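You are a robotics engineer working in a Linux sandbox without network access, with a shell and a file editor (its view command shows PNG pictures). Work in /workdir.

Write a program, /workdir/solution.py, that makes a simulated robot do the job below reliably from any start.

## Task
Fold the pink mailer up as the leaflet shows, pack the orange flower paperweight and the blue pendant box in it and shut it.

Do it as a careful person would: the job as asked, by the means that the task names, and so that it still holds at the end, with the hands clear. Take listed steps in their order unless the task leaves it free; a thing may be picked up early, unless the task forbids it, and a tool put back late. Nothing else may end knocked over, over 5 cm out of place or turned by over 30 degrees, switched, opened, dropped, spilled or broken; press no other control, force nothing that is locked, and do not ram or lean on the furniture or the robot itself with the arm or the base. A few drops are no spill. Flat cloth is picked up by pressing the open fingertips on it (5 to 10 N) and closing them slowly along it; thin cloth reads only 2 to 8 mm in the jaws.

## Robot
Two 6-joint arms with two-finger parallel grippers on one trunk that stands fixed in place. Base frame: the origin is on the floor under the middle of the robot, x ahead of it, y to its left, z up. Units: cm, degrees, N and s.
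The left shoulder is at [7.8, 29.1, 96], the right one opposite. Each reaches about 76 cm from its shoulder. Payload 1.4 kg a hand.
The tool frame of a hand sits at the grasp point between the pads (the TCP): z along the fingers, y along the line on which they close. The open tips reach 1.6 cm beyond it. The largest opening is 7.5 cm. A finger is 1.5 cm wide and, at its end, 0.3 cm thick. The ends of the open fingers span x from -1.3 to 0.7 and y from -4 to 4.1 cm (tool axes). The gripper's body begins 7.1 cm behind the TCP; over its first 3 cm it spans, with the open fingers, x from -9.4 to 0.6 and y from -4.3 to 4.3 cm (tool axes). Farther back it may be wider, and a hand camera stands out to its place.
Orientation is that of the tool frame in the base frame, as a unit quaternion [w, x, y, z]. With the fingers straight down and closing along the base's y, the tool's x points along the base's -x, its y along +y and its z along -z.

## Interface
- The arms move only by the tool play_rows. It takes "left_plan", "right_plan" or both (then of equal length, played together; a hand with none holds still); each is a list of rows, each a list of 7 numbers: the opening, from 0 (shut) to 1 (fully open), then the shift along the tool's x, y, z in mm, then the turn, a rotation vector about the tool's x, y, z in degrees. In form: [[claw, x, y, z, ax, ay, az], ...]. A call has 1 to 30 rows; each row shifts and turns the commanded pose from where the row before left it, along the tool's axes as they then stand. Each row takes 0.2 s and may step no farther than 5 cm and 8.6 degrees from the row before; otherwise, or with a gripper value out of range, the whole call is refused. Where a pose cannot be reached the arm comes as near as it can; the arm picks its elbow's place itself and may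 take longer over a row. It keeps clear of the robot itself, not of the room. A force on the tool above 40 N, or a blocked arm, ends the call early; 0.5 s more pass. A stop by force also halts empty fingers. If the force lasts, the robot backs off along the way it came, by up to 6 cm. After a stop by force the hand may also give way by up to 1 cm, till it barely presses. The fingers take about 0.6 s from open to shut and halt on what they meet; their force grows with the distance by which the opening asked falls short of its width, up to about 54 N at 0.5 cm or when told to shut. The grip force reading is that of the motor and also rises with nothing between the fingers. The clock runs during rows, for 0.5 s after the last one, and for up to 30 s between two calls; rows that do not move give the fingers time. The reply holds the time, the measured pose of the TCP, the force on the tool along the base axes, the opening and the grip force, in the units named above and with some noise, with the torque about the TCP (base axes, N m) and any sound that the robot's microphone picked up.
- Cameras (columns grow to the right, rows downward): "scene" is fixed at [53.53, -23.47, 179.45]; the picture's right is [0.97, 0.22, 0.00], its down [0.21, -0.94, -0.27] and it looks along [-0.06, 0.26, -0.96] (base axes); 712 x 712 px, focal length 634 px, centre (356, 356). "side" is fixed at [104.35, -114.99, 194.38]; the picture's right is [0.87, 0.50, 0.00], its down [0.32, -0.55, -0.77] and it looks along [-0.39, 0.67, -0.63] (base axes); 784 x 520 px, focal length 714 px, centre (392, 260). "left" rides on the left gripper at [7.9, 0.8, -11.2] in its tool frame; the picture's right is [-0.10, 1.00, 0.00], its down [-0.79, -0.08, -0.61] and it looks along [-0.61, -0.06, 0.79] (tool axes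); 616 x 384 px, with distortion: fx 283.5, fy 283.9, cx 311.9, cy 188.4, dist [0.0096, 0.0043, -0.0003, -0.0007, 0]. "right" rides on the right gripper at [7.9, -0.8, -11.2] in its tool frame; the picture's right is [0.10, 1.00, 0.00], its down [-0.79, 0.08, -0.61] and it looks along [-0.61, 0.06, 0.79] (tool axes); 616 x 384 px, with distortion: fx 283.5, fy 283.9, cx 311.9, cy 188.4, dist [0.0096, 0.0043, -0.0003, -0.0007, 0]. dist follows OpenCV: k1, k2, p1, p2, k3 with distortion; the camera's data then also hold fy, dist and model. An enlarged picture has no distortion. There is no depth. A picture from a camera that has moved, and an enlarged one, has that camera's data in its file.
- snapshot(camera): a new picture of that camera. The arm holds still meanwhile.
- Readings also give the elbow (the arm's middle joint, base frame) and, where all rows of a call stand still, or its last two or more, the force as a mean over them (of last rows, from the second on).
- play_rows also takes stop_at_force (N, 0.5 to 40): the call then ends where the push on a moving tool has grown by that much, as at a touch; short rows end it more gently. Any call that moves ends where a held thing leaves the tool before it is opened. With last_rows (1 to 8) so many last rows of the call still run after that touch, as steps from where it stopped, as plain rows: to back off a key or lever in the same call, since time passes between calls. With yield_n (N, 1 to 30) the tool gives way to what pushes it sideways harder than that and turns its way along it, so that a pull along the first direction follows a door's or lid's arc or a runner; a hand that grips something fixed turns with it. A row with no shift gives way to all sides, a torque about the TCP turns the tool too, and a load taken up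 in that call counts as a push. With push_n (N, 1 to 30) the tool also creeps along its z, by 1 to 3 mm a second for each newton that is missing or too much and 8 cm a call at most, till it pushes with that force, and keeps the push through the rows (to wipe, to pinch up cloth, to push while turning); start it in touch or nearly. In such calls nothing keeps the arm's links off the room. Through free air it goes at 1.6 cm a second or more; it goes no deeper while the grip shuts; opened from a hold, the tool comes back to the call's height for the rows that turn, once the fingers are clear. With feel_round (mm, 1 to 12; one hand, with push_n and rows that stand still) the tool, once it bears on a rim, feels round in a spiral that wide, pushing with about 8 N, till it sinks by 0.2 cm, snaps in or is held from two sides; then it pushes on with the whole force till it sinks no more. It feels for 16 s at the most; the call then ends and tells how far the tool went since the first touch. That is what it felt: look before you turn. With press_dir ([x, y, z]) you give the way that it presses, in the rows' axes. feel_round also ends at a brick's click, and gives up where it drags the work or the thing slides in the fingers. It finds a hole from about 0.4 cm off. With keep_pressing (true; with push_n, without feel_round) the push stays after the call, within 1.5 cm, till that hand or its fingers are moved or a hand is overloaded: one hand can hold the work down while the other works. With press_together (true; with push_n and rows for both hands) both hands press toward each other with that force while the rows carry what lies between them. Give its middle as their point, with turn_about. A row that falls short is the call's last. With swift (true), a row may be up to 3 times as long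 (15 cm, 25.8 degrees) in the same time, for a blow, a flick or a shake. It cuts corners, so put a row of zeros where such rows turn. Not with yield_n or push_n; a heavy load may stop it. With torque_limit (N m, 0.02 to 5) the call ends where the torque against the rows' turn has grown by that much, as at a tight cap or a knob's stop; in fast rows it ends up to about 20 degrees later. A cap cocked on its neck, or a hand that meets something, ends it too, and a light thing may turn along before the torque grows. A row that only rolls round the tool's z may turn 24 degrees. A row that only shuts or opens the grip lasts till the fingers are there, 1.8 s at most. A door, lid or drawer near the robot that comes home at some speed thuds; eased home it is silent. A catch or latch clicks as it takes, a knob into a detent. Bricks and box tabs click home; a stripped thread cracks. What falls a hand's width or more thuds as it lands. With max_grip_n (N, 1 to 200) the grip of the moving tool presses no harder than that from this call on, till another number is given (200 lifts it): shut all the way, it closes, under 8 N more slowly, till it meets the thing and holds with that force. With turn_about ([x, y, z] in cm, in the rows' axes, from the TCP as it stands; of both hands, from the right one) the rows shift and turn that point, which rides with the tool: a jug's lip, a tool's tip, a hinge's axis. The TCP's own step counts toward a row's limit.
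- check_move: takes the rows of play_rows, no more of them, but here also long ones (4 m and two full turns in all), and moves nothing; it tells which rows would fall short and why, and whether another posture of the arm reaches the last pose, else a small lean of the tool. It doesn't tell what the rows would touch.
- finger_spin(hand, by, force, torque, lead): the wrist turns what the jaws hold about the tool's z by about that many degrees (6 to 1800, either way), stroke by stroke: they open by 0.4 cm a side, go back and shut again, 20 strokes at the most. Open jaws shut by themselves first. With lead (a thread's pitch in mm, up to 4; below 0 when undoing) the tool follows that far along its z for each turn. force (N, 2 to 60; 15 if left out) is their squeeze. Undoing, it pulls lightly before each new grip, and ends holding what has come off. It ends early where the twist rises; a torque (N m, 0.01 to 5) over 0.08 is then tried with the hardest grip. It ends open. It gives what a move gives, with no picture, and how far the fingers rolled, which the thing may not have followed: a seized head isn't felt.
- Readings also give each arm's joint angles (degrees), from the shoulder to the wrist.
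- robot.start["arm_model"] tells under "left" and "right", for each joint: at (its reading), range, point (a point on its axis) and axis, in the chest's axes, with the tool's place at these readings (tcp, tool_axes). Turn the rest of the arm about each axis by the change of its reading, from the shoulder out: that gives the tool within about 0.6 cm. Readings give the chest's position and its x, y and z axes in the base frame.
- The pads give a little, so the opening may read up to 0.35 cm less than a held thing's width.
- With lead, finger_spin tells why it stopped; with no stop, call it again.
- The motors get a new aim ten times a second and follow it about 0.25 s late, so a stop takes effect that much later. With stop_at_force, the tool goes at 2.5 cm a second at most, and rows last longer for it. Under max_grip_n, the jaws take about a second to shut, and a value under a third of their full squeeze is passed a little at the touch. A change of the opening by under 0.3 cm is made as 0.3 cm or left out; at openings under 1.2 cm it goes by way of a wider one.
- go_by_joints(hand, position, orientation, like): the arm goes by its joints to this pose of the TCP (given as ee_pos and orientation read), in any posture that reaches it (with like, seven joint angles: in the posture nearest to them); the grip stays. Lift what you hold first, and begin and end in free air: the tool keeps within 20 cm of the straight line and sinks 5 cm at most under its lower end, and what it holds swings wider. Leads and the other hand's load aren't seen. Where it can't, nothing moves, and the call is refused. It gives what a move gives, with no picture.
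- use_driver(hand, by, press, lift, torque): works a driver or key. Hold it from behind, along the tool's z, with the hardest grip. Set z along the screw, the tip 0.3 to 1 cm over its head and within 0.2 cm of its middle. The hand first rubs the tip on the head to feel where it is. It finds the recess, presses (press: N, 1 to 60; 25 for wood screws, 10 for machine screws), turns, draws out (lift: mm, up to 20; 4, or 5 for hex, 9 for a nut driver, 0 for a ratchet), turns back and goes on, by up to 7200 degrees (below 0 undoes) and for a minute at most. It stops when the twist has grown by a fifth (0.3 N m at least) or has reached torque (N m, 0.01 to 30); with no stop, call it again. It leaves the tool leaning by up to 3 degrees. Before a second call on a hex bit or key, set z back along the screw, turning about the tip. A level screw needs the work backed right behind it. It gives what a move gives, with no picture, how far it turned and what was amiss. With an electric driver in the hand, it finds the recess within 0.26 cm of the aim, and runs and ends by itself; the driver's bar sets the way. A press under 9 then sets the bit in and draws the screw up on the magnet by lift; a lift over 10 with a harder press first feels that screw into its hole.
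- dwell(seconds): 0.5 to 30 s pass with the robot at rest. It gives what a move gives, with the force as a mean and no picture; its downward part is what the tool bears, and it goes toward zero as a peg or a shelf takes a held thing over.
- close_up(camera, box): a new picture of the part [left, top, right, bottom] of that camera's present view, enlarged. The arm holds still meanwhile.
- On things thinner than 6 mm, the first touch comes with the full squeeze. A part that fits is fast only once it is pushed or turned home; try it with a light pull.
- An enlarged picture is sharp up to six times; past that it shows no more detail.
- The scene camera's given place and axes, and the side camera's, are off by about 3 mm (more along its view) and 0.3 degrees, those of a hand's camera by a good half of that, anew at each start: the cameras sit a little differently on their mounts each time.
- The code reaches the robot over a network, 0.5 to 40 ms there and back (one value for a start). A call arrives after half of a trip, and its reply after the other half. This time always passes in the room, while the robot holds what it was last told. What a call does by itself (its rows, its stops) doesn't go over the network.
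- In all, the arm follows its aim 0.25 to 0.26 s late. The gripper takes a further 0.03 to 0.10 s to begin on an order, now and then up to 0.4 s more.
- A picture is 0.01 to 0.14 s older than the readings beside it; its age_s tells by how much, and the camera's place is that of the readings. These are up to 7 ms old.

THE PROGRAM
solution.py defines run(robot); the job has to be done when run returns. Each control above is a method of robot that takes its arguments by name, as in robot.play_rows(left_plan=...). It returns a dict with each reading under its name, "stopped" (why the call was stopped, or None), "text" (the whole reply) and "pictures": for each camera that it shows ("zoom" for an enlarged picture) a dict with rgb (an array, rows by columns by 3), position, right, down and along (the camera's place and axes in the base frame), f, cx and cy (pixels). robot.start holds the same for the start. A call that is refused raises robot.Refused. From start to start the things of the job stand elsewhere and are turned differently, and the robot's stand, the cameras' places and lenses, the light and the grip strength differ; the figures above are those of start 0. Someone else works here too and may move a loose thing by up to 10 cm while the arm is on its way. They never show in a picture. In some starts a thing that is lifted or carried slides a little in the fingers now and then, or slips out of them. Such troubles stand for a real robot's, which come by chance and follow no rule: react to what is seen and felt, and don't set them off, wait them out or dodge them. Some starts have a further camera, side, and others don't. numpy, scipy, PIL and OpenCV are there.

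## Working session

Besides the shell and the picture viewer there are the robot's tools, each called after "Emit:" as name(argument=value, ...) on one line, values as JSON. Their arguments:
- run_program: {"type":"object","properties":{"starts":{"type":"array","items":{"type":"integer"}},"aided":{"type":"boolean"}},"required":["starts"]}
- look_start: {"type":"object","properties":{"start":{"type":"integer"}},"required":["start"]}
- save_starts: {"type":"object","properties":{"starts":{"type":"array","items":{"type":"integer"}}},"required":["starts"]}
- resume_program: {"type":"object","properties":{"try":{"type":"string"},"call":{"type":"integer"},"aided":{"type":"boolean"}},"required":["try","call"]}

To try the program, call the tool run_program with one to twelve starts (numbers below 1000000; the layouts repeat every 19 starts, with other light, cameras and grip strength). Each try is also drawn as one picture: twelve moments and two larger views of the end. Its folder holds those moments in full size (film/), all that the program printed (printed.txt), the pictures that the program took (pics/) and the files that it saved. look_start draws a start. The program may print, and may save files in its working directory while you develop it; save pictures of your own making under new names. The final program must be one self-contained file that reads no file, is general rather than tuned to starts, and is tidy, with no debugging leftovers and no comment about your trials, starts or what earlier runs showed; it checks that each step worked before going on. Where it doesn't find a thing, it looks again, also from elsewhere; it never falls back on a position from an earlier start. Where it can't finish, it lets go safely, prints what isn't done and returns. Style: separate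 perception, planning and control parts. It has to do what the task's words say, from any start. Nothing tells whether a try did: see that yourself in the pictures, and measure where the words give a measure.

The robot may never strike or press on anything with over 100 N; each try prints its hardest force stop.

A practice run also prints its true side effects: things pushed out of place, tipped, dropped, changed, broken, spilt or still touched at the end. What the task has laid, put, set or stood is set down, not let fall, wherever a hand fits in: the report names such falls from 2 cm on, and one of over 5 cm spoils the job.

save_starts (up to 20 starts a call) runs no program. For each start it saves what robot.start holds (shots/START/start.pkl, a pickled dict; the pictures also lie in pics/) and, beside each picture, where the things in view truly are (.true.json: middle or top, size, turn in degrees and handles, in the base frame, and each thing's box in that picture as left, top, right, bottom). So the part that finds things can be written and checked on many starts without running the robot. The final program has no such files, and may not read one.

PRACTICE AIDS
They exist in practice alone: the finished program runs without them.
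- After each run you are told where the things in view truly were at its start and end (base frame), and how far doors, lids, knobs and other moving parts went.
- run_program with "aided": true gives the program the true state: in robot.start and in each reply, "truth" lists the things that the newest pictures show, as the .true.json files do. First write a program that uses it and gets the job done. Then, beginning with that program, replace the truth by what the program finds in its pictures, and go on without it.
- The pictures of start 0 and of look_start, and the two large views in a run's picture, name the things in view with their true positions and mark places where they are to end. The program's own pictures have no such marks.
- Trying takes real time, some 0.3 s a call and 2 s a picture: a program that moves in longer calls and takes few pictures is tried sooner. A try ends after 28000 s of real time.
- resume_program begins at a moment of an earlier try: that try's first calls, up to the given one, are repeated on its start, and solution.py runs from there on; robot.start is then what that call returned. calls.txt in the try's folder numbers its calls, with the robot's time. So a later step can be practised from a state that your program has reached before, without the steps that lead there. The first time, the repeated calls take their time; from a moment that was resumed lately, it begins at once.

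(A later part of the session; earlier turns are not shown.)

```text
truly, parts that move: pink mailer back wall turns from 90 (shut) to 0 (open) degrees: -0 at the start, -0.1 to 91.5 on the way, 91.2 at the end; pink mailer lid turns from 90 (shut) to 0 (open) degrees: -0 at the start, -2.4 to 91.5 on the way, 91.4 at the end; pink mailer left back ear turns from 90 (shut) to 0 (open) degrees: 0 at the start, -1.1 to 149 on the way, 89.4 at the end; pink mailer right back ear turns from 90 (shut) to 0 (open) degrees: 0 at the start, 0 to 149.5 on the way, 89.4 at the end; pink mailer left outer wall turns from 90 (shut) to 0 (open) degrees: -0 at the start, -0.1 to 90.6 on the way, 89.5 at the end; pink mailer left lid wing turns from 90 (shut) to 0 (open) degrees: 0 at the start, 0 to 150.6 on the way, 89.7 at the end; pink mailer right lid wing turns from 90 (shut) to 0 (open) degrees: 0 at the start, -0.5 to 152.2 on the way, 90.8 at the end; pink mailer front wall turns from 90 (shut) to 0 (open) degrees: 0 at the start, 0 to 159.8 on the way, 89.3 at the end
The mailer is folded, packed and shut.

start 79: the program ran to its end; ended at 1280 s after 703 calls; force stops 0; side effects: none; picture: runs/102_start79/film.png
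truly, at the start (base frame, cm): pink mailer middle [41.2, 17.9, 74.1], turned -63.0 degrees; orange flower paperweight middle [43.4, -19.4, 76.2], turned -81.0 degrees; pink mailer inside top [41.6, 18.1, 74.3], turned -63.0 degrees; blue pendant box middle [53.8, -17.8, 76.1], turned -76.0 degrees; pink mailer front wall middle [34.3, 14.3, 74.1], turned to 0.0 degrees (shut 90.0, open 0.0); pink mailer left front ear middle [29.5, 23.9, 74.1], turned to -0.0 degrees (shut 90.0, open 0.0); pink mailer right front ear middle [39.3, 4.8, 74.1], turned to -0.0 degrees (shut 90.0, open 0.0); purple gift board middle [49.3, -18.5, 74.5], turned -81.0 degrees; pink mailer left outer wall middle [35.9, 28.1, 74.1], turned to -0.0 degrees (shut 90.0, open 0.0); pink mailer right outer wall middle [46.5, 7.7, 74.1], turned to -0.0 degrees (shut 90.0, open 0.0); pink mailer left wall top middle [34.6, 30.8, 74.1], turned to -0.0 degrees (shut 90.0, open 0.0); pink mailer right wall top middle [47.8, 5.0, 74.1], turned to -0.0 degrees (shut 90.0, open 0.0); pink mailer back wall middle [48.2, 21.5, 74.1], turned to -0.0 degrees (shut 90.0, open 0.0); pink mailer left inner wall middle [33.2, 33.3, 74.1], turned to -0.0 degrees (shut 90.0, open 0.0); pink mailer right inner wall middle [49.2, 2.4, 74.1], turned to -0.0 degrees (shut 90.0, open 0.0); pink mailer left back ear middle [43.1, 30.9, 74.1], turned to 0.0 degrees (shut 90.0, open 0.0)
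truly, at the end (base frame, cm): pink mailer middle [42.7, 14.8, 74.1], turned -83.0 degrees; orange flower paperweight middle [44.7, -17.1, 76.2], turned -80.0 degrees; pink mailer inside top [43.1, 14.8, 74.3], turned -83.0 degrees; blue pendant box middle [53.9, -17.8, 76.1], turned -76.0 degrees; pink mailer left lid wing middle [46.8, 25.0, 84.5], turned to 0.0 degrees (shut 90.0, open 0.0); pink mailer tuck flap middle [48.2, 15.5, 91.7], turned to 1.0 degrees (shut 90.0, open 0.0); pink mailer left wall top middle [41.6, 23.2, 79.5], turned to 83.6 degrees (shut 90.0, open 0.0); pink mailer left outer wall middle [41.5, 23.6, 76.8], turned to 89.5 degrees (shut 90.0, open 0.0); pink mailer left inner wall middle [41.6, 22.9, 77.0], turned to 95.6 degrees (shut 90.0, open 0.0); pink mailer lid middle [48.0, 15.5, 84.4], turned to -1.2 degrees (shut 90.0, open 0.0); pink mailer left back ear middle [44.5, 23.6, 76.7], turned to 89.4 degrees (shut 90.0, open 0.0); pink mailer front wall middle [37.5, 14.1, 76.8], turned to 89.2 degrees (shut 90.0, open 0.0); pink mailer back wall middle [47.8, 15.5, 76.8], turned to 89.4 degrees (shut 90.0, open 0.0); purple gift board middle [49.4, -18.5, 74.5], turned -81.0 degrees; pink mailer right lid wing middle [49.3, 6.0, 84.5], turned to -1.4 degrees (shut 90.0, open 0.0); pink mailer right wall top middle [43.8, 6.3, 79.5], turned to 84.0 degrees (shut 90.0, open 0.0)
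truly, parts that move: pink mailer front wall turns from 90 (shut) to 0 (open) degrees: 0 at the start, 0 to 158.9 on the way, 89.2 at the end; pink mailer left front ear turns from 90 (shut) to 0 (open) degrees: -0 at the start, -72.1 to 153.9 on the way, 89.4 at the end; pink mailer right front ear turns from 90 (shut) to 0 (open) degrees: -0 at the start, -72.1 to 172 on the way, 89.4 at the end; pink mailer left outer wall turns from 90 (shut) to 0 (open) degrees: -0 at the start, -0.1 to 90.6 on the way, 89.5 at the end; pink mailer right outer wall turns from 90 (shut) to 0 (open) degrees: -0 at the start, -0.1 to 90.5 on the way, 89.5 at the end; pink mailer left wall top turns from 90 (shut) to 0 (open) degrees: -0 at the start, -0 to 94.6 on the way, 83.6 at the end; pink mailer right wall top turns from 90 (shut) to 0 (open) degrees: -0 at the start, -0.2 to 97.7 on the way, 84 at the end; pink mailer back wall turns from 90 (shut) to 0 (open) degrees: -0 at the start, -0.2 to 90.9 on the way, 89.4 at the end
Trying to pack: the orange flower paperweight isn't where it was
Trying to pack: the jaws missed the orange flower paperweight
Trying to pack: the jaws missed the orange flower paperweight
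Trying to pack: the jaws missed the orange flower paperweight
Trying to pack: the jaws missed the orange flower paperweight
Trying to pack: the jaws missed the orange flower paperweight
Trying to pack: the jaws missed the orange flower paperweight
Trying to pack: the jaws missed the orange flower paperweight
Trying to pack: the jaws missed the orange flower paperweight
Trying to pack: the jaws missed the orange flower paperweight
Trying to pack: the jaws missed the orange flower paperweight
Trying to pack: the jaws missed the orange flower paperweight
Stopped: failed to pack blue pendant box and orange flower paperweight. Not done: pack the paperweight and the pendant box; fold in the lid's wings; tuck the lid in.

start 80: the program ran to its end; ended at 1630 s after 801 calls; force stops 0; side effects: none; picture: runs/102_start80/film.png
truly, at the start (base frame, cm): pink mailer middle [33.0, 10.8, 74.1], turned -62.0 degrees; orange flower paperweight middle [59.1, -12.7, 76.2], turned 30.0 degrees; pink mailer inside top [33.3, 11.0, 74.3], turned -62.0 degrees; blue pendant box middle [53.8, -3.6, 76.1], turned 35.0 degrees; pink mailer left back ear middle [34.8, 23.8, 74.1], turned to 0.0 degrees (shut 90.0, open 0.0); pink mailer left outer wall middle [27.7, 21.0, 74.1], turned to -0.0 degrees (shut 90.0, open 0.0); pink mailer back wall middle [39.9, 14.4, 74.1], turned to -0.0 degrees (shut 90.0, open 0.0); pink mailer left wall top middle [26.3, 23.6, 74.1], turned to -0.0 degrees (shut 90.0, open 0.0); pink mailer left lid wing middle [42.3, 26.5, 74.1], turned to 0.0 degrees (shut 90.0, open 0.0); pink mailer left inner wall middle [25.0, 26.2, 74.1], turned to -0.0 degrees (shut 90.0, open 0.0); pink mailer lid middle [46.7, 17.9, 74.1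], turned to -0.0 degrees (shut 90.0, open 0.0); pink mailer left front ear middle [21.2, 16.8, 74.1], turned to -0.0 degrees (shut 90.0, open 0.0); pink mailer front wall middle [26.1, 7.2, 74.1], turned to 0.0 degrees (shut 90.0, open 0.0); pink mailer right back ear middle [44.7, 4.8, 74.1], turned to 0.0 degrees (shut 90.0, open 0.0); pink mailer tuck flap middle [53.1, 21.3, 74.1], turned to -0.0 degrees (shut 90.0, open 0.0); pink mailer right outer wall middle [38.3, 0.6, 74.1], turned to -0.0 degrees (shut 90.0, open 0.0)
truly, at the end (base frame, cm): pink mailer middle [44.0, 14.1, 74.1], turned -80.0 degrees; orange flower paperweight middle [44.8, 10.2, 75.4], turned 30.0 degrees; pink mailer inside top [44.4, 14.2, 74.3], turned -80.0 degrees; blue pendant box middle [43.4, 17.6, 75.3], turned 99.0 degrees; pink mailer left wall top middle [42.6, 22.5, 79.5], turned to 81.8 degrees (shut 90.0, open 0.0); pink mailer left front ear middle [39.7, 22.1, 76.7], turned to 89.4 degrees (shut 90.0, open 0.0); pink mailer left outer wall middle [42.5, 22.9, 76.8], turned to 89.5 degrees (shut 90.0, open 0.0); pink mailer left lid wing middle [42.8, 21.7, 77.3], turned to 90.9 degrees (shut 90.0, open 0.0); pink mailer left inner wall middle [42.6, 22.2, 77.0], turned to 97.4 degrees (shut 90.0, open 0.0); pink mailer left back ear middle [45.4, 23.0, 76.6], turned to 89.5 degrees (shut 90.0, open 0.0); pink mailer lid middle [44.0, 14.2, 79.3], turned to 91.1 degrees (shut 90.0, open 0.0); pink mailer front wall middle [38.9, 13.3, 76.8], turned to 89.3 degrees (shut 90.0, open 0.0); pink mailer tuck flap middle [39.2, 13.3, 76.8], turned to 88.5 degrees (shut 90.0, open 0.0); pink mailer back wall middle [49.0, 15.0, 76.8], turned to 91.1 degrees (shut 90.0, open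 0.0); pink mailer right wall top middle [45.4, 5.7, 79.5], turned to 83.3 degrees (shut 90.0, open 0.0); pink mailer right lid wing middle [45.3, 6.6, 77.3], turned to 89.7 degrees (shut 90.0, open 0.0)
truly, parts that move: pink mailer left back ear turns from 90 (shut) to 0 (open) degrees: 0 at the start, 0 to 150.2 on the way, 89.5 at the end; pink mailer left outer wall turns from 90 (shut) to 0 (open) degrees: -0 at the start, -0.2 to 90.5 on the way, 89.5 at the end; pink mailer back wall turns from 90 (shut) to 0 (open) degrees: -0 at the start, -0.4 to 91.5 on the way, 91.1 at the end; pink mailer left wall top turns from 90 (shut) to 0 (open) degrees: -0 at the start, -0.1 to 90.5 on the way, 81.8 at the end; pink mailer left lid wing turns from 90 (shut) to 0 (open) degrees: 0 at the start, -0.3 to 152.7 on the way, 90.9 at the end; pink mailer left inner wall turns from 90 (shut) to 0 (open) degrees: -0 at the start, -0 to 108.2 on the way, 97.4 at the end; pink mailer lid turns from 90 (shut) to 0 (open) degrees: -0 at the start, -2.2 to 91.5 on the way, 91.1 at the end; pink mailer left front ear turns from 90 (shut) to 0 (open) degrees: -0 at the start, -27.9 to 151.1 on the way, 89.4 at the end
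The mailer is folded, packed and shut.

start 81: the program ran to its end; ended at 1470 s after 665 calls; force stops 1, the hardest at 40 N; side effects: none; picture: runs/102_start81/film.png
truly, at the start (base frame, cm): pink mailer middle [34.5, 20.2, 74.2], turned -128.0 degrees; orange flower paperweight middle [35.7, -9.7, 76.2], turned -130.0 degrees; pink mailer inside top [34.8, 20.0, 74.3], turned -128.0 degrees; blue pendant box middle [43.7, -16.4, 76.1], turned -125.0 degrees; purple gift board middle [40.3, -13.5, 74.5], turned -130.0 degrees; pink mailer right outer wall middle [27.5, 11.1, 74.2], turned to -0.0 degrees (shut 90.0, open 0.0); pink mailer right front ear middle [21.9, 16.4, 74.2], turned to -0.0 degrees (shut 90.0, open 0.0); pink mailer front wall middle [28.3, 24.9, 74.2], turned to -0.0 degrees (shut 90.0, open 0.0); pink mailer right wall top middle [25.7, 8.7, 74.2], turned to -0.0 degrees (shut 90.0, open 0.0); pink mailer right lid wing middle [40.9, 3.1, 74.2], turned to 0.0 degrees (shut 90.0, open 0.0); pink mailer right back ear middle [34.0, 7.0, 74.2], turned to -0.0 degrees (shut 90.0, open 0.0); pink mailer right inner wall middle [23.9, 6.4, 74.2], turned to -0.0 degrees (shut 90.0, open 0.0); pink mailer back wall middle [40.7, 15.4, 74.2], turned to 0.0 degrees (shut 90.0, open 0.0); pink mailer left front ear middle [34.9, 33.4, 74.2], turned to -0.0 degrees (shut 90.0, open 0.0); pink mailer left outer wall middle [41.5, 29.3, 74.2], turned to 0.0 degrees (shut 90.0, open 0.0); pink mailer lid middle [46.7, 10.8, 74.1], turned to -0.0 degrees (shut 90.0, open 0.0)
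truly, at the end (base frame, cm): pink mailer middle [28.1, -29.0, 76.9], turned -60.0 degrees; orange flower paperweight middle [35.7, -9.7, 76.2], turned -130.0 degrees; pink mailer inside top [28.5, -28.8, 76.8], turned -60.0 degrees; blue pendant box middle [43.7, -16.4, 76.1], turned -125.0 degrees; pink mailer front wall middle [25.4, -30.6, 81.9], turned to 85.9 degrees (shut 90.0, open 0.0); pink mailer right inner wall middle [35.7, -35.8, 81.8], turned to 60.3 degrees (shut 90.0, open 0.0); pink mailer right front ear middle [31.4, -37.0, 80.8], turned to 89.3 degrees (shut 90.0, open 0.0); pink mailer right wall top middle [36.3, -38.2, 80.7], turned to 44.1 degrees (shut 90.0, open 0.0); pink mailer right outer wall middle [34.3, -37.5, 78.6], turned to 52.1 degrees (shut 90.0, open 0.0); pink mailer left front ear middle [22.9, -22.3, 80.8], turned to 92.2 degrees (shut 90.0, open 0.0); pink mailer right back ear middle [38.0, -33.7, 76.9], turned to 75.5 degrees (shut 90.0, open 0.0); pink mailer back wall middle [34.1, -25.5, 74.9], turned to 48.0 degrees (shut 90.0, open 0.0); pink mailer left back ear middle [28.9, -18.0, 76.9], turned to 73.9 degrees (shut 90.0, open 0.0); pink mailer lid middle [40.5, -21.9, 77.1], turned to 1.1 degrees (shut 90.0, open 0.0); pink mailer left outer wall middle [22.4, -19.0, 77.0], turned to 1.3 degrees (shut 90.0, open 0.0); pink mailer right lid wing middle [45.3, -30.2, 77.1], turned to 0.6 degrees (shut 90.0, open 0.0)
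truly, parts that move: pink mailer right outer wall turns from 90 (shut) to 0 (open) degrees: -0 at the start, -0.1 to 91.1 on the way, 52.1 at the end; pink mailer right front ear turns from 90 (shut) to 0 (open) degrees: -0 at the start, -76.1 to 171.3 on the way, 89.3 at the end; pink mailer front wall turns from 90 (shut) to 0 (open) degrees: -0 at the start, -0 to 160.2 on the way, 85.9 at the end; pink mailer right wall top turns from 90 (shut) to 0 (open) degrees: -0 at the start, -0.1 to 97.8 on the way, 44.1 at the end; pink mailer right lid wing turns from 90 (shut) to 0 (open) degrees: 0 at the start, 0 to 1 on the way, 0.6 at the end; pink mailer right back ear turns from 90 (shut) to 0 (open) degrees: -0 at the start, -0 to 153.7 on the way, 75.5 at the end; pink mailer right inner wall turns from 90 (shut) to 0 (open) degrees: -0 at the start, -0.2 to 119.7 on the way, 60.3 at the end; pink mailer back wall turns from 90 (shut) to 0 (open) degrees: 0 at the start, -0.4 to 86.9 on the way, 48 at the end
Trying to fold up the front wall: an arm was stopped by what it met
Trying to roll in the right side: an arm fell short
Trying to roll in the right side: an arm fell short
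Trying to roll in the right side: the arms can't get at it
Trying to roll in the right side: the left hand missed the card
Trying to roll in the right side: the left hand missed the card
Trying to roll in the right side: the left hand missed the card
Stopped: failed to roll in the right side. Not done: roll in the sides; pack the paperweight and the pendant box; fold in the lid's wings; tuck the lid in.

start 82: the program did not end by itself; ended at 134 s after 73 calls; force stops 0; side effects: none; picture: runs/102_start82/film.png
truly, at the start (base frame, cm): pink mailer middle [38.7, 16.0, 74.1], turned -102.0 degrees; orange flower paperweight middle [47.7, -12.2, 76.2], turned 88.0 degrees; pink mailer inside top [39.1, 15.9, 74.3], turned -102.0 degrees; blue pendant box middle [37.2, -11.9, 76.1], turned 93.0 degrees; pink mailer front wall middle [31.1, 17.6, 74.1], turned to 0.0 degrees (shut 90.0, open 0.0); pink mailer left front ear middle [33.6, 28.1, 74.1], turned to -0.0 degrees (shut 90.0, open 0.0); pink mailer left outer wall middle [41.2, 27.2, 74.1], turned to -0.0 degrees (shut 90.0, open 0.0); pink mailer left wall top middle [41.9, 30.1, 74.1], turned to -0.0 degrees (shut 90.0, open 0.0); purple gift board middle [41.7, -12.0, 74.5], turned 88.0 degrees; pink mailer left inner wall middle [42.5, 32.9, 74.1], turned to -0.0 degrees (shut 90.0, open 0.0); pink mailer right front ear middle [28.9, 7.1, 74.1], turned to -0.0 degrees (shut 90.0, open 0.0); pink mailer right inner wall middle [35.0, -1.0, 74.1], turned to -0.0 degrees (shut 90.0, open 0.0); pink mailer back wall middle [46.4, 14.3, 74.1], turned to -0.0 degrees (shut 90.0, open 0.0); pink mailer left back ear middle [48.5, 24.8, 74.1], turned to 0.0 degrees (shut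 90.0, open 0.0); pink mailer right wall top middle [35.6, 1.8, 74.1], turned to -0.0 degrees (shut 90.0, open 0.0); pink mailer right outer wall middle [36.2, 4.7, 74.1], turned to -0.0 degrees (shut 90.0, open 0.0)
truly, at the end (base frame, cm): pink mailer middle [39.0, 15.9, 74.2], turned -102.0 degrees; orange flower paperweight middle [47.7, -12.2, 76.2], turned 88.0 degrees; pink mailer inside top [39.4, 15.8, 74.3], turned -102.0 degrees; blue pendant box middle [37.2, -11.9, 76.1], turned 93.0 degrees; pink mailer left front ear middle [33.9, 28.0, 74.9], turned to 0.0 degrees (shut 90.0, open 0.0); pink mailer left wall top middle [42.1, 30.1, 74.2], turned to -0.0 degrees (shut 90.0, open 0.0); pink mailer front wall middle [31.5, 17.6, 75.0], turned to 18.4 degrees (shut 90.0, open 0.0); pink mailer left outer wall middle [41.4, 27.2, 74.2], turned to 0.1 degrees (shut 90.0, open 0.0); pink mailer left inner wall middle [42.7, 32.9, 74.2], turned to -0.0 degrees (shut 90.0, open 0.0); pink mailer left back ear middle [48.8, 24.8, 74.2], turned to 0.0 degrees (shut 90.0, open 0.0); pink mailer right front ear middle [29.4, 7.0, 74.9], turned to 0.0 degrees (shut 90.0, open 0.0); purple gift board middle [41.7, -12.0, 74.5], turned 88.0 degrees; pink mailer back wall middle [46.6, 14.3, 74.2], turned to 0.0 degrees (shut 90.0, open 0.0); pink mailer right outer wall middle [36.6, 4.7, 74.2], turned to 0.1 degrees (shut 90.0, open 0.0); pink mailer left lid wing middle [56.2, 22.0, 74.2], turned to 0.0 degrees (shut 90.0, open 0.0); pink mailer right wall top middle [35.9, 1.8, 74.2], turned to -0.0 degrees (shut 90.0, open 0.0)
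truly, parts that move: pink mailer front wall turns from 90 (shut) to 0 (open) degrees: 0 at the start, 0 to 43 on the way, 18.4 at the end; pink mailer left front ear turns from 90 (shut) to 0 (open) degrees: -0 at the start, -0 to -0 on the way, 0 at the end; pink mailer left outer wall turns from 90 (shut) to 0 (open) degrees: -0 at the start, -0 to 0.1 on the way, 0.1 at the end; pink mailer left wall top turns from 90 (shut) to 0 (open) degrees: -0 at the start, -0 to -0 on the way, -0 at the end; pink mailer left inner wall turns from 90 (shut) to 0 (open) degrees: -0 at the start, -0 to -0 on the way, -0 at the end; pink mailer right front ear turns from 90 (shut) to 0 (open) degrees: -0 at the start, -0 to -0 on the way, 0 at the end; pink mailer right inner wall turns from 90 (shut) to 0 (open) degrees: -0 at the start, -0 to -0 on the way, -0 at the end; pink mailer back wall turns from 90 (shut) to 0 (open) degrees: -0 at the start, -0 to -0 on the way, 0 at the end

start 83: the program ran to its end; ended at 1156 s after 526 calls; force stops 0; side effects: none; picture: runs/102_start83/film.png
truly, at the start (base frame, cm): pink mailer middle [48.6, 22.3, 74.2], turned -105.0 degrees; orange flower paperweight middle [45.6, -13.9, 76.2], turned -130.0 degrees; pink mailer inside top [49.0, 22.2, 74.3], turned -105.0 degrees; blue pendant box middle [53.6, -20.7, 76.1], turned -125.0 degrees; pink mailer front wall middle [41.1, 24.3, 74.2], turned to 0.0 degrees (shut 90.0, open 0.0); pink mailer right front ear middle [38.5, 13.9, 74.2], turned to -0.0 degrees (shut 90.0, open 0.0); pink mailer left front ear middle [44.0, 34.6, 74.1], turned to 0.0 degrees (shut 90.0, open 0.0); pink mailer right outer wall middle [45.7, 11.2, 74.2], turned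 to -0.0 degrees (shut 90.0, open 0.0); pink mailer right wall top middle [44.9, 8.3, 74.2], turned to -0.0 degrees (shut 90.0, open 0.0); pink mailer right inner wall middle [44.2, 5.5, 74.2], turned to -0.0 degrees (shut 90.0, open 0.0); pink mailer left outer wall middle [51.6, 33.4, 74.2], turned to 0.0 degrees (shut 90.0, open 0.0); pink mailer left wall top middle [52.3, 36.3, 74.2], turned to 0.0 degrees (shut 90.0, open 0.0); pink mailer back wall middle [56.2, 20.3, 74.2], turned to 0.0 degrees (shut 90.0, open 0.0); pink mailer right back ear middle [53.3, 10.0, 74.2], turned to -0.0 degrees (shut 90.0, open 0.0); pink mailer left inner wall middle [53.1, 39.1, 74.2], turned to 0.0 degrees (shut 90.0, open 0.0); pink mailer left back ear middle [58.8, 30.7, 74.2], turned to 0.0 degrees (shut 90.0, open 0.0)
truly, at the end (base frame, cm): pink mailer middle [36.5, -14.1, 79.6], turned -20.0 degrees; orange flower paperweight middle [45.6, -13.9, 76.2], turned -130.0 degrees; blue pendant box middle [53.6, -20.7, 76.1], turned -125.0 degrees; pink mailer front wall middle [34.8, -15.5, 85.1], turned to 86.9 degrees (shut 90.0, open 0.0); pink mailer right front ear middle [43.6, -17.0, 85.3], turned to 87.6 degrees (shut 90.0, open 0.0); pink mailer left front ear middle [27.8, -11.3, 81.9], turned to 89.6 degrees (shut 90.0, open 0.0); pink mailer right outer wall middle [46.4, -16.1, 83.2], turned to 52.6 degrees (shut 90.0, open 0.0); pink mailer right inner wall middle [46.0, -13.0, 85.8], turned to 41.6 degrees (shut 90.0, open 0.0); pink mailer right wall top middle [48.0, -14.8, 85.2], turned to 56.8 degrees (shut 90.0, open 0.0); pink mailer left outer wall middle [25.9, -10.3, 77.4], turned to 0.7 degrees (shut 90.0, open 0.0); pink mailer left wall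 top middle [23.2, -9.2, 76.8], turned to 0.1 degrees (shut 90.0, open 0.0); pink mailer right back ear middle [46.9, -11.3, 80.1], turned to 84.3 degrees (shut 90.0, open 0.0); pink mailer left inner wall middle [20.8, -7.7, 77.0], turned to 20.9 degrees (shut 90.0, open 0.0); pink mailer back wall middle [39.3, -8.4, 76.2], turned to 46.8 degrees (shut 90.0, open 0.0); pink mailer left back ear middle [31.0, -5.6, 76.7], turned to 90.2 degrees (shut 90.0, open 0.0); purple gift board middle [50.2, -17.8, 74.5], turned -130.0 degrees
truly, parts that move: pink mailer front wall turns from 90 (shut) to 0 (open) degrees: 0 at the start, 0 to 157.9 on the way, 86.9 at the end; pink mailer right front ear turns from 90 (shut) to 0 (open) degrees: -0 at the start, -68.6 to 147.2 on the way, 87.6 at the end; pink mailer left front ear turns from 90 (shut) to 0 (open) degrees: 0 at the start, -68.6 to 151.4 on the way, 89.6 at the end; pink mailer right outer wall turns from 90 (shut) to 0 (open) degrees: -0 at the start, -0.1 to 90.5 on the way, 52.6 at the end; pink mailer right wall top turns from 90 (shut) to 0 (open) degrees: -0 at the start, -0.3 to 98.6 on the way, 56.8 at the end; pink mailer right inner wall turns from 90 (shut) to 0 (open) degrees: -0 at the start, -0 to 77.9 on the way, 41.6 at the end; pink mailer left outer wall turns from 90 (shut) to 0 (open) degrees: 0 at the start, 0 to 2.6 on the way, 0.7 at the end; pink mailer left wall top turns from 90 (shut) to 0 (open) degrees: 0 at the start, -0.1 to 0.3 on the way, 0.1 at the end
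Trying to roll in the right side: an arm fell short
Trying to roll in the right side: the mailer isn't where it was
Trying to roll in the right side: the mailer isn't where it was
Trying to roll in the right side: the left hand missed the card
Trying to roll in the right side: the left hand missed the card
Trying to roll in the right side: the left hand missed the card
Stopped: failed to roll in the right side. Not done: roll in the sides; pack the paperweight and the pendant box; fold in the lid's wings; tuck the lid in.

start 84: the program ran to its end; ended at 594 s after 274 calls; force stops 0; side effects: none; picture: runs/102_start84/film.png
truly, at the start (base frame, cm): pink mailer middle [32.8, 13.3, 74.1], turned -72.0 degrees; orange flower paperweight middle [60.9, -16.5, 76.2], turned 2.0 degrees; pink mailer inside top [33.2, 13.5, 74.3], turned -72.0 degrees; blue pendant box middle [60.5, -6.0, 76.1], turned 7.0 degrees; pink mailer left outer wall middle [29.4, 24.3, 74.1], turned to -0.0 degrees (shut 90.0, open 0.0); pink mailer left back ear middle [36.9, 25.9, 74.1], turned to 0.0 degrees (shut 90.0, open 0.0); pink mailer left wall top middle [28.5, 27.1, 74.1], turned to -0.0 degrees (shut 90.0, open 0.0); pink mailer back wall middle [40.3, 15.7, 74.1], turned to -0.0 degrees (shut 90.0, open 0.0); pink mailer left inner wall middle [27.6, 29.9, 74.1], turned to -0.0 degrees (shut 90.0, open 0.0); pink mailer left front ear middle [22.3, 21.3, 74.1], turned to -0.0 degrees (shut 90.0, open 0.0); pink mailer left lid wing middle [44.7, 27.2, 74.1], turned to 0.0 degrees (shut 90.0, open 0.0); pink mailer front wall middle [25.4, 11.0, 74.1], turned to 0.0 degrees (shut 90.0, open 0.0); pink mailer lid middle [47.6, 18.0, 74.1],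 turned to -0.0 degrees (shut 90.0, open 0.0); pink mailer right back ear middle [43.4, 5.4, 74.1], turned to 0.0 degrees (shut 90.0, open 0.0); pink mailer right outer wall middle [36.3, 2.4, 74.1], turned to -0.0 degrees (shut 90.0, open 0.0); pink mailer right front ear middle [28.8, 0.8, 74.1], turned to -0.0 degrees (shut 90.0, open 0.0)
truly, at the end (base frame, cm): pink mailer middle [39.2, 8.0, 74.2], turned -53.0 degrees; orange flower paperweight middle [61.2, -16.3, 76.2], turned 0.0 degrees; pink mailer inside top [39.5, 8.2, 74.3], turned -53.0 degrees; blue pendant box middle [61.2, -5.8, 76.1], turned 5.0 degrees; pink mailer left inner wall middle [28.7, 21.9, 74.2], turned to 0.1 degrees (shut 90.0, open 0.0); pink mailer left wall top middle [30.4, 19.6, 74.2], turned to -0.1 degrees (shut 90.0, open 0.0); pink mailer left back ear middle [38.8, 21.2, 74.2], turned to 0.1 degrees (shut 90.0, open 0.0); pink mailer left outer wall middle [32.2, 17.2, 74.2], turned to 0.0 degrees (shut 90.0, open 0.0); pink mailer left lid wing middle [45.7, 25.0, 74.2], turned to 0.0 degrees (shut 90.0, open 0.0); pink mailer left front ear middle [26.7, 12.0, 75.0], turned to 0.0 degrees (shut 90.0, open 0.0); pink mailer back wall middle [45.4, 12.7, 74.2], turned to 0.0 degrees (shut 90.0, open 0.0); pink mailer lid middle [51.5, 17.3, 74.2], turned to 0.0 degrees (shut 90.0, open 0.0); pink mailer front wall middle [33.1, 3.4, 75.1], turned to 21.0 degrees (shut 90.0, open 0.0); pink mailer right front ear middle [39.6, -5.1, 75.0], turned to 0.0 degrees (shut 90.0, open 0.0); pink mailer tuck flap middle [57.3, 21.7, 74.2], turned to -0.0 degrees (shut 90.0, open 0.0); mailer leaflet middle [66.5, 34.7, 87.3], turned -33.0 degrees
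truly, parts that move: pink mailer left outer wall turns from 90 (shut) to 0 (open) degrees: -0 at the start, -0 to 0.1 on the way, 0 at the end; pink mailer left back ear turns from 90 (shut) to 0 (open) degrees: 0 at the start, 0 to 0.1 on the way, 0.1 at the end; pink mailer left wall top turns from 90 (shut) to 0 (open) degrees: -0 at the start, -0.1 to -0 on the way, -0.1 at the end; pink mailer back wall turns from 90 (shut) to 0 (open) degrees: -0 at the start, -0 to -0 on the way, 0 at the end; pink mailer left inner wall turns from 90 (shut) to 0 (open) degrees: -0 at the start, -0 to 0.1 on the way, 0.1 at the end; pink mailer left front ear turns from 90 (shut) to 0 (open) degrees: -0 at the start, -0 to -0 on the way, 0 at the end; pink mailer left lid wing turns from 90 (shut) to 0 (open) degrees: 0 at the start, 0 to 0 on the way, 0 at the end; pink mailer front wall turns from 90 (shut) to 0 (open) degrees: 0 at the start, 0 to 41 on the way, 21 at the end
Stopped: failed to fold up the front wall. Not done: fold up the front wall; fold up the back wall; fold in the ears; roll in the sides; pack the paperweight and the pendant box; fold in the lid's wings; tuck the lid in.

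start 85: the program ran to its end; ended at 1407 s after 727 calls; force stops 0; side effects: none; picture: runs/102_start85/film.png
truly, at the start (base frame, cm): pink mailer middle [41.8, 21.4, 74.1], turned -86.0 degrees; orange flower paperweight middle [52.8, -17.4, 76.2], turned -56.0 degrees; pink mailer inside top [42.2, 21.4, 74.3], turned -86.0 degrees; blue pendant box middle [61.5, -11.5, 76.1], turned -51.0 degrees; pink mailer front wall middle [34.1, 20.8, 74.1], turned to 0.0 degrees (shut 90.0, open 0.0); pink mailer left front ear middle [33.4, 31.5, 74.1], turned to -0.0 degrees (shut 90.0, open 0.0); pink mailer right front ear middle [35.0, 10.1, 74.1], turned to -0.0 degrees (shut 90.0, open 0.0); pink mailer left outer wall middle [41.0, 32.8, 74.1], turned to -0.0 degrees (shut 90.0, open 0.0); pink mailer right outer wall middle [42.7, 9.9, 74.1], turned to -0.0 degrees (shut 90.0, open 0.0); pink mailer back wall middle [49.6, 21.9, 74.1], turned to -0.0 degrees (shut 90.0, open 0.0); pink mailer left wall top middle [40.8, 35.8, 74.1], turned to -0.0 degrees (shut 90.0, open 0.0); pink mailer right wall top middle [42.9, 6.9, 74.1], turned to -0.0 degrees (shut 90.0, open 0.0); pink mailer left back ear middle [48.7, 32.6, 74.1], turned to 0.0 degrees (shut 90.0, open 0.0); pink mailer right back ear middle [50.3, 11.2, 74.1], turned to 0.0 degrees (shut 90.0, open 0.0); pink mailer left inner wall middle [40.6, 38.7, 74.1], turned to -0.0 degrees (shut 90.0, open 0.0); pink mailer right inner wall middle [43.1, 4.0, 74.1], turned to -0.0 degrees (shut 90.0, open 0.0)
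truly, at the end (base frame, cm): pink mailer middle [44.5, 11.3, 74.1], turned -81.0 degrees; orange flower paperweight middle [45.1, 8.4, 75.4], turned 2.0 degrees; pink mailer inside top [44.9, 11.3, 74.3], turned -81.0 degrees; blue pendant box middle [43.9, 14.7, 75.3], turned -84.0 degrees; pink mailer left wall top middle [43.2, 19.7, 79.5], turned to 82.9 degrees (shut 90.0, open 0.0); pink mailer left front ear middle [40.3, 19.2, 76.7], turned to 89.4 degrees (shut 90.0, open 0.0); pink mailer left outer wall middle [43.1, 20.0, 76.8], turned to 89.5 degrees (shut 90.0, open 0.0); pink mailer left lid wing middle [43.4, 18.9, 77.3], turned to 90.1 degrees (shut 90.0, open 0.0); pink mailer left inner wall middle [43.2, 19.3, 77.0], turned to 96.3 degrees (shut 90.0, open 0.0); pink mailer left back ear middle [46.0, 20.1, 76.6], turned to 89.4 degrees (shut 90.0, open 0.0); pink mailer lid middle [44.5, 11.3, 79.2], turned to 91.4 degrees (shut 90.0, open 0.0); pink mailer front wall middle [39.3, 10.5, 76.8], turned to 89.3 degrees (shut 90.0, open 0.0); pink mailer tuck flap middle [39.6, 10.5, 76.7], turned to 88.1 degrees (shut 90.0, open 0.0); pink mailer back wall middle [49.5, 12.0, 76.8], turned to 91.2 degrees (shut 90.0, open 0.0); pink mailer right wall top middle [45.8, 2.8, 79.5], turned to 82.6 degrees (shut 90.0, open 0.0); pink mailer right lid wing middle [45.7, 3.6, 77.3], turned to 88.8 degrees (shut 90.0, open 0.0)
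truly, parts that move: pink mailer front wall turns from 90 (shut) to 0 (open) degrees: 0 at the start, 0 to 147.4 on the way, 89.3 at the end; pink mailer left front ear turns from 90 (shut) to 0 (open) degrees: -0 at the start, -30.5 to 152.9 on the way, 89.4 at the end; pink mailer right front ear turns from 90 (shut) to 0 (open) degrees: -0 at the start, -30.5 to 153.7 on the way, 89.4 at the end; pink mailer left outer wall turns from 90 (shut) to 0 (open) degrees: -0 at the start, -0.1 to 90.6 on the way, 89.5 at the end; pink mailer right outer wall turns from 90 (shut) to 0 (open) degrees: -0 at the start, -0.1 to 90.6 on the way, 89.5 at the end; pink mailer back wall turns from 90 (shut) to 0 (open) degrees: -0 at the start, -0 to 91.5 on the way, 91.2 at the end; pink mailer left wall top turns from 90 (shut) to 0 (open) degrees: -0 at the start, -0 to 98 on the way, 82.9 at the end; pink mailer right wall top turns from 90 (shut) to 0 (open) degrees: -0 at the start, -0.1 to 97.3 on the way, 82.6 at the end
The mailer is folded, packed and shut.

start 86: the program ran to its end; ended at 1949 s after 958 calls; force stops 0; side effects: none; picture: runs/102_start86/film.png
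truly, at the start (base frame, cm): pink mailer middle [26.6, -7.8, 74.1], turned -60.0 degrees; orange flower paperweight middle [35.5, -51.9, 76.2], turned 17.0 degrees; pink mailer inside top [26.9, -7.6, 74.3], turned -60.0 degrees; blue pendant box middle [32.5, -41.9, 76.1], turned 22.0 degrees; pink mailer back wall middle [33.3, -3.8, 74.1], turned to -0.0 degrees (shut 90.0, open 0.0); pink mailer left back ear middle [27.7, 5.3, 74.1], turned to 0.0 degrees (shut 90.0, open 0.0); pink mailer left outer wall middle [20.8, 2.1, 74.1], turned to -0.0 degrees (shut 90.0, open 0.0); pink mailer left wall top middle [19.2, 4.7, 74.1], turned to -0.0 degrees (shut 90.0, open 0.0); pink mailer front wall middle [19.9, -11.7, 74.1], turned to 0.0 degrees (shut 90.0, open 0.0); pink mailer lid middle [39.9, 0.1, 74.1], turned to -0.0 degrees (shut 90.0, open 0.0); pink mailer left front ear middle [14.5, -2.4, 74.1], turned to -0.0 degrees (shut 90.0, open 0.0); pink mailer left lid wing middle [35.1, 8.4, 74.1], turned to 0.0 degrees (shut 90.0, open 0.0); pink mailer left inner wall middle [17.8, 7.2, 74.1], turned to -0.0 degrees (shut 90.0, open 0.0); pink mailer right back ear middle [38.6, -13.1, 74.1], turned to 0.0 degrees (shut 90.0, open 0.0); pink mailer right outer wall middle [32.4, -17.7, 74.1], turned to -0.0 degrees (shut 90.0, open 0.0); pink mailer right lid wing middle [44.8, -8.2, 74.1], turned to 0.0 degrees (shut 90.0, open 0.0)
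truly, at the end (base frame, cm): pink mailer middle [45.0, 10.7, 74.1], turned -78.0 degrees; orange flower paperweight middle [46.4, 6.9, 75.4], turned 121.0 degrees; blue pendant box middle [45.4, 13.7, 75.3], turned 100.0 degrees; pink mailer left wall top middle [43.2, 19.1, 79.5], turned to 80.1 degrees (shut 90.0, open 0.0); pink mailer left front ear middle [40.4, 18.4, 76.7], turned to 89.4 degrees (shut 90.0, open 0.0); pink mailer left outer wall middle [43.2, 19.4, 76.8], turned to 89.6 degrees (shut 90.0, open 0.0); purple gift board middle [33.8, -46.2, 74.5], turned 17.0 degrees; pink mailer left inner wall middle [43.3, 18.7, 77.0], turned to 99.0 degrees (shut 90.0, open 0.0); pink mailer left back ear middle [46.0, 19.6, 76.6], turned to 89.5 degrees (shut 90.0, open 0.0); pink mailer lid middle [45.1, 10.7, 79.3], turned to 91.0 degrees (shut 90.0, open 0.0); pink mailer front wall middle [39.9, 9.6, 76.8], turned to 89.3 degrees (shut 90.0, open 0.0); pink mailer tuck flap middle [40.2, 9.7, 76.8], turned to 88.5 degrees (shut 90.0, open 0.0); pink mailer back wall middle [50.0, 11.8, 76.8], turned to 91.1 degrees (shut 90.0, open 0.0); pink mailer right wall top middle [46.8, 2.4, 79.5], turned to 81.4 degrees (shut 90.0, open 0.0); pink mailer right lid wing middle [46.6, 3.2, 77.4], turned to 91.0 degrees (shut 90.0, open 0.0); pink mailer right front ear middle [43.9, 1.8, 76.7], turned to 89.4 degrees (shut 90.0, open 0.0)
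truly, parts that move: pink mailer back wall turns from 90 (shut) to 0 (open) degrees: -0 at the start, -0.1 to 91.5 on the way, 91.1 at the end; pink mailer left back ear turns from 90 (shut) to 0 (open) degrees: 0 at the start, 0 to 153 on the way, 89.5 at the end; pink mailer left outer wall turns from 90 (shut) to 0 (open) degrees: -0 at the start, -0.1 to 90.7 on the way, 89.6 at the end; pink mailer left wall top turns from 90 (shut) to 0 (open) degrees: -0 at the start, -0.1 to 98.2 on the way, 80.1 at the end; pink mailer front wall turns from 90 (shut) to 0 (open) degrees: 0 at the start, 0 to 159.4 on the way, 89.3 at the end; pink mailer lid turns from 90 (shut) to 0 (open) degrees: -0 at the start, -1.8 to 91.5 on the way, 91 at the end; pink mailer left front ear turns from 90 (shut) to 0 (open) degrees: -0 at the start, -73.6 to 163 on the way, 89.4 at the end; pink mailer left lid wing turns from 90 (shut) to 0 (open) degrees: 0 at the start, -1.5 to 149.8 on the way, 88.8 at the end
Trying to raise the edge of the front wall: an arm fell short
The mailer is folded, packed and shut.

start 87: the program ran to its end; ended at 1497 s after 791 calls; force stops 0; side effects: none; picture: runs/102_start87/film.png
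truly, at the start (base frame, cm): pink mailer middle [31.3, 11.8, 74.1], turned -20.0 degrees; orange flower paperweight middle [57.3, -14.4, 76.2], turned 30.0 degrees; pink mailer inside top [31.4, 12.2, 74.3], turned -20.0 degrees; blue pendant box middle [52.1, -5.3, 76.1], turned 35.0 degrees; pink mailer back wall middle [34.0, 19.1, 74.1], turned to -0.0 degrees (shut 90.0, open 0.0); pink mailer front wall middle [28.6, 4.5, 74.1], turned to 0.0 degrees (shut 90.0, open 0.0); pink mailer left outer wall middle [20.5, 15.8, 74.1], turned to -0.0 degrees (shut 90.0, open 0.0); pink mailer left back ear middle [23.9, 22.7, 74.1], turned to 0.0 degrees (shut 90.0, open 0.0); pink mailer right outer wall middle [42.1, 7.8, 74.1], turned to -0.0 degrees (shut 90.0, open 0.0); pink mailer left front ear middle [18.6, 8.4, 74.1], turned to -0.0 degrees (shut 90.0, open 0.0); pink mailer left wall top middle [17.7, 16.9, 74.1], turned to -0.0 degrees (shut 90.0, open 0.0); pink mailer right back ear middle [44.0, 15.2, 74.1], turned to 0.0 degrees (shut 90.0, open 0.0); pink mailer lid middle [36.7, 26.3, 74.1], turned to -0.0 degrees (shut 90.0, open 0.0); pink mailer right front ear middle [38.7, 0.9, 74.1], turned to -0.0 degrees (shut 90.0, open 0.0); pink mailer right wall top middle [44.9, 6.8, 74.1], turned to -0.0 degrees (shut 90.0, open 0.0); pink mailer left inner wall middle [15.0, 17.9, 74.1], turned to -0.0 degrees (shut 90.0, open 0.0)
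truly, at the end (base frame, cm): pink mailer middle [43.9, 10.9, 74.1], turned -81.0 degrees; orange flower paperweight middle [43.8, 7.7, 75.4], turned -147.0 degrees; pink mailer inside top [44.3, 11.0, 74.3], turned -81.0 degrees; blue pendant box middle [42.9, 14.3, 75.3], turned 100.0 degrees; pink mailer left wall top middle [42.6, 19.3, 79.5], turned to 80.0 degrees (shut 90.0, open 0.0); pink mailer left front ear middle [39.7, 18.9, 76.7], turned to 89.4 degrees (shut 90.0, open 0.0); pink mailer left outer wall middle [42.5, 19.7, 76.8], turned to 89.6 degrees (shut 90.0, open 0.0); pink mailer left inner wall middle [42.6, 19.0, 77.0], turned to 99.1 degrees (shut 90.0, open 0.0); pink mailer left lid wing middle [42.8, 18.4, 77.3], turned to 92.5 degrees (shut 90.0, open 0.0); pink mailer left back ear middle [45.4, 19.8, 76.6], turned to 89.5 degrees (shut 90.0, open 0.0); pink mailer lid middle [43.9, 10.9, 79.2], turned to 91.3 degrees (shut 90.0, open 0.0); pink mailer front wall middle [38.7, 10.1, 76.8], turned to 89.3 degrees (shut 90.0, open 0.0); pink mailer tuck flap middle [39.0, 10.2, 76.7], turned to 88.2 degrees (shut 90.0, open 0.0); pink mailer back wall middle [48.9, 11.7, 76.8], turned to 91.2 degrees (shut 90.0, open 0.0); mailer leaflet middle [60.7, 44.7, 87.3], turned -44.0 degrees; pink mailer right wall top middle [45.1, 2.5, 79.5], turned to 80.1 degrees (shut 90.0, open 0.0)
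truly, parts that move: pink mailer back wall turns from 90 (shut) to 0 (open) degrees: -0 at the start, -0.4 to 91.5 on the way, 91.2 at the end; pink mailer front wall turns from 90 (shut) to 0 (open) degrees: 0 at the start, 0 to 158.8 on the way, 89.3 at the end; pink mailer left outer wall turns from 90 (shut) to 0 (open) degrees: -0 at the start, -0.1 to 90.5 on the way, 89.6 at the end; pink mailer left back ear turns from 90 (shut) to 0 (open) degrees: 0 at the start, 0 to 152.8 on the way, 89.5 at the end; pink mailer right outer wall turns from 90 (shut) to 0 (open) degrees: -0 at the start, -0.1 to 90.5 on the way, 89.6 at the end; pink mailer left front ear turns from 90 (shut) to 0 (open) degrees: -0 at the start, -71.7 to 160.9 on the way, 89.4 at the end; pink mailer left wall top turns from 90 (shut) to 0 (open) degrees: -0 at the start, -0.1 to 88.7 on the way, 80 at the end; pink mailer right back ear turns from 90 (shut) to 0 (open) degrees: 0 at the start, 0 to 150.3 on the way, 89.4 at the end
The mailer is folded, packed and shut.
```

```bash
cd /workdir
cat runs/102_start82/printed.txt | tail; ls runs/102_start82; tail -3 runs/102_start82/calls.txt; for s in 76 81 83; do echo == $s; grep -v "play_rows$\|snapshot$\|close_up$\|dwell$\|go_by_joints$" runs/102_start$s/calls.txt | cut -c1-220 | head -8; done; for n in 14 2 5 10 12 17; do echo L$n $(grep -h '!!\|STUCK\|CANNOT\|END\|Error' /tmp/dry_$n.txt | tr '\n' ';'); done; pgrep -f dry.py
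```

```text
calls.txt
film
film.png
pics
printed.txt
solution.py
71 131.8 s close_up
72 131.9 s close_up
73 133.5 s snapshot
== 76
== 81
== 83
L14 END 14 cpu 145;
L2 END 2 cpu 49;
L5 END 5 cpu 121;
L10 END 10 cpu 123;
L12 END 12 cpu 78;
L17 END 17 cpu 46;
```

```bash
cd /workdir && sed -n '/^class Body/,$p' src/d_ctrl.py
```

```text
class Body:
    """Both arms, and the calls that move them."""

    def __init__(self, robot):
        self.robot, self.heard = robot, ""
        self.arms = {hand: Arm(hand, robot.start) for hand in SIDE}

    def note(self, reading):
        self.heard += "".join(line for line in reading["text"].splitlines() if line.startswith("heard"))
        for arm in self.arms.values():
            if arm.hand + "_ee_pos" in reading:
                arm.read(reading)
        return reading

    def play(self, plans, **options):
        """Plays rows; tells whether they ran to their end, or were stopped because something left the jaws."""
        count = max(map(len, plans.values()))
        plans = {hand: rows + [[rows[-1][0], 0, 0, 0, 0, 0, 0]] * (count - len(rows)) for hand, rows in plans.items()}
        for first in range(0, count, 30):
            try:
                reply = self.note(self.robot.play_rows(**{hand + "_plan": rows[first:first + 30] for hand, rows in plans.items()}, **options))
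            except self.robot.Refused as refusal:
                for hand, rows in plans.items():
                    self.arms[hand].take_back(rows[first:])
                raise Stuck(str(refusal))
            if reply["stopped"]:
                for arm in self.arms.values():
                    arm.restart(arm.aim.gap)
                    arm.adrift = True
                if "left the tool" in reply["text"]:
                    return False
                raise Stuck("an arm was stopped by what it met")
            if short := dict(re.findall(r"(left|right) hand out of reach\D*(\d+)", reply["text"])):
                for hand, rows in plans.items():
                    self.arms[hand].take_back(rows[first + min(map(int, short.values())) - (hand in short):])
                    self.arms[hand].adrift |= hand in short
                raise Stuck("an arm fell short")
        return True

    def send_afresh(self, hand):
        """Sends an arm in free air to its aim outright, when it isn't known just where rows have left its command."""
        arm = self.arms[hand]
        tip, R = forward(hand, arm.misreading.reading(arm.aim.tip, arm.aim.R))
        self.note(self.robot.go_by_joints(hand=hand, position=list(tip - R @ TIP), orientation=list(np.roll(Rotation.from_matrix(R).as_quat(), 1))))
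        arm.command, arm.adrift = (tip, R), False

    def move(self, hand, poses, step=3.0, swing=6.0, **options):
        return self.play({hand: self.arms[hand].rows_along(poses, step, swing)}, **options)

    def set_jaws(self, hand, gap, force=200):
        """Opens or shuts the jaws with the arm still, and waits till they are there or hold something."""
        arm = self.arms[hand]
        arm.aim = arm.aim.but(gap=gap)
        for _ in range(3):
            self.play({hand: [[gap / FULL_GAP, 0, 0, 0, 0, 0, 0]] * 3}, max_grip_n=force)
            if abs(arm.gap - gap) < 0.2 or arm.grip > min(force / 2, 20):
                return

    def trim(self, hand, tolerance=0.12, tries=2):
        arm = self.arms[hand]
        for _ in range(tries):
            if np.linalg.norm(arm.tip - arm.aim.tip) > tolerance:
                self.play({hand: arm.rows_to_trim()})

    def move_both(self, routes, step):
        """Leads both hands through their poses, in step with each other."""
        plans = {hand: [] for hand in routes}
        for poses in zip(*routes.values()):
            legs = {hand: (self.arms[hand].aim, pose) for hand, pose in zip(routes, poses)}
            count = max(max(np.linalg.norm(b.tip - a.tip) / step, np.linalg.norm(rot_log(a.R.T @ b.R)) / 5, np.linalg.norm(b.load - a.load) / 3) for a, b in legs.values())
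            for share in np.linspace(0, 1, int(count) + 2)[1:]:
                for hand, (a, b) in legs.items():
                    plans[hand] += self.arms[hand].rows_to(a.toward(b, share))
        return self.play(plans)

    def travel(self, scene, hand, pose, cargo=None):
        """Takes a hand through free air to a pose; the jaws change their opening where there is most room for that."""
        arm = self.arms[hand]
        goal = inverse(hand, pose.tip, pose.R)[0]
        gap = arm.aim.gap if np.abs(goal - REST).max() < 1 else pose.gap
        width = arm.gap if cargo is not None else gap if arm.at_rest else max(gap, arm.gap)
        way = plan_transit(scene, hand, arm.aim_joints, goal, width, self.arms[OTHER[hand]].balls(), cargo)
        if not self.play({hand: arm.rows_through(way, gap) + arm.rows_to(pose) + arm.rows_to(pose)}):
            raise Stuck(f"something left the {hand} hand on its way")

    def wait(self, seconds):
        self.note(self.robot.dwell(seconds=seconds))
```

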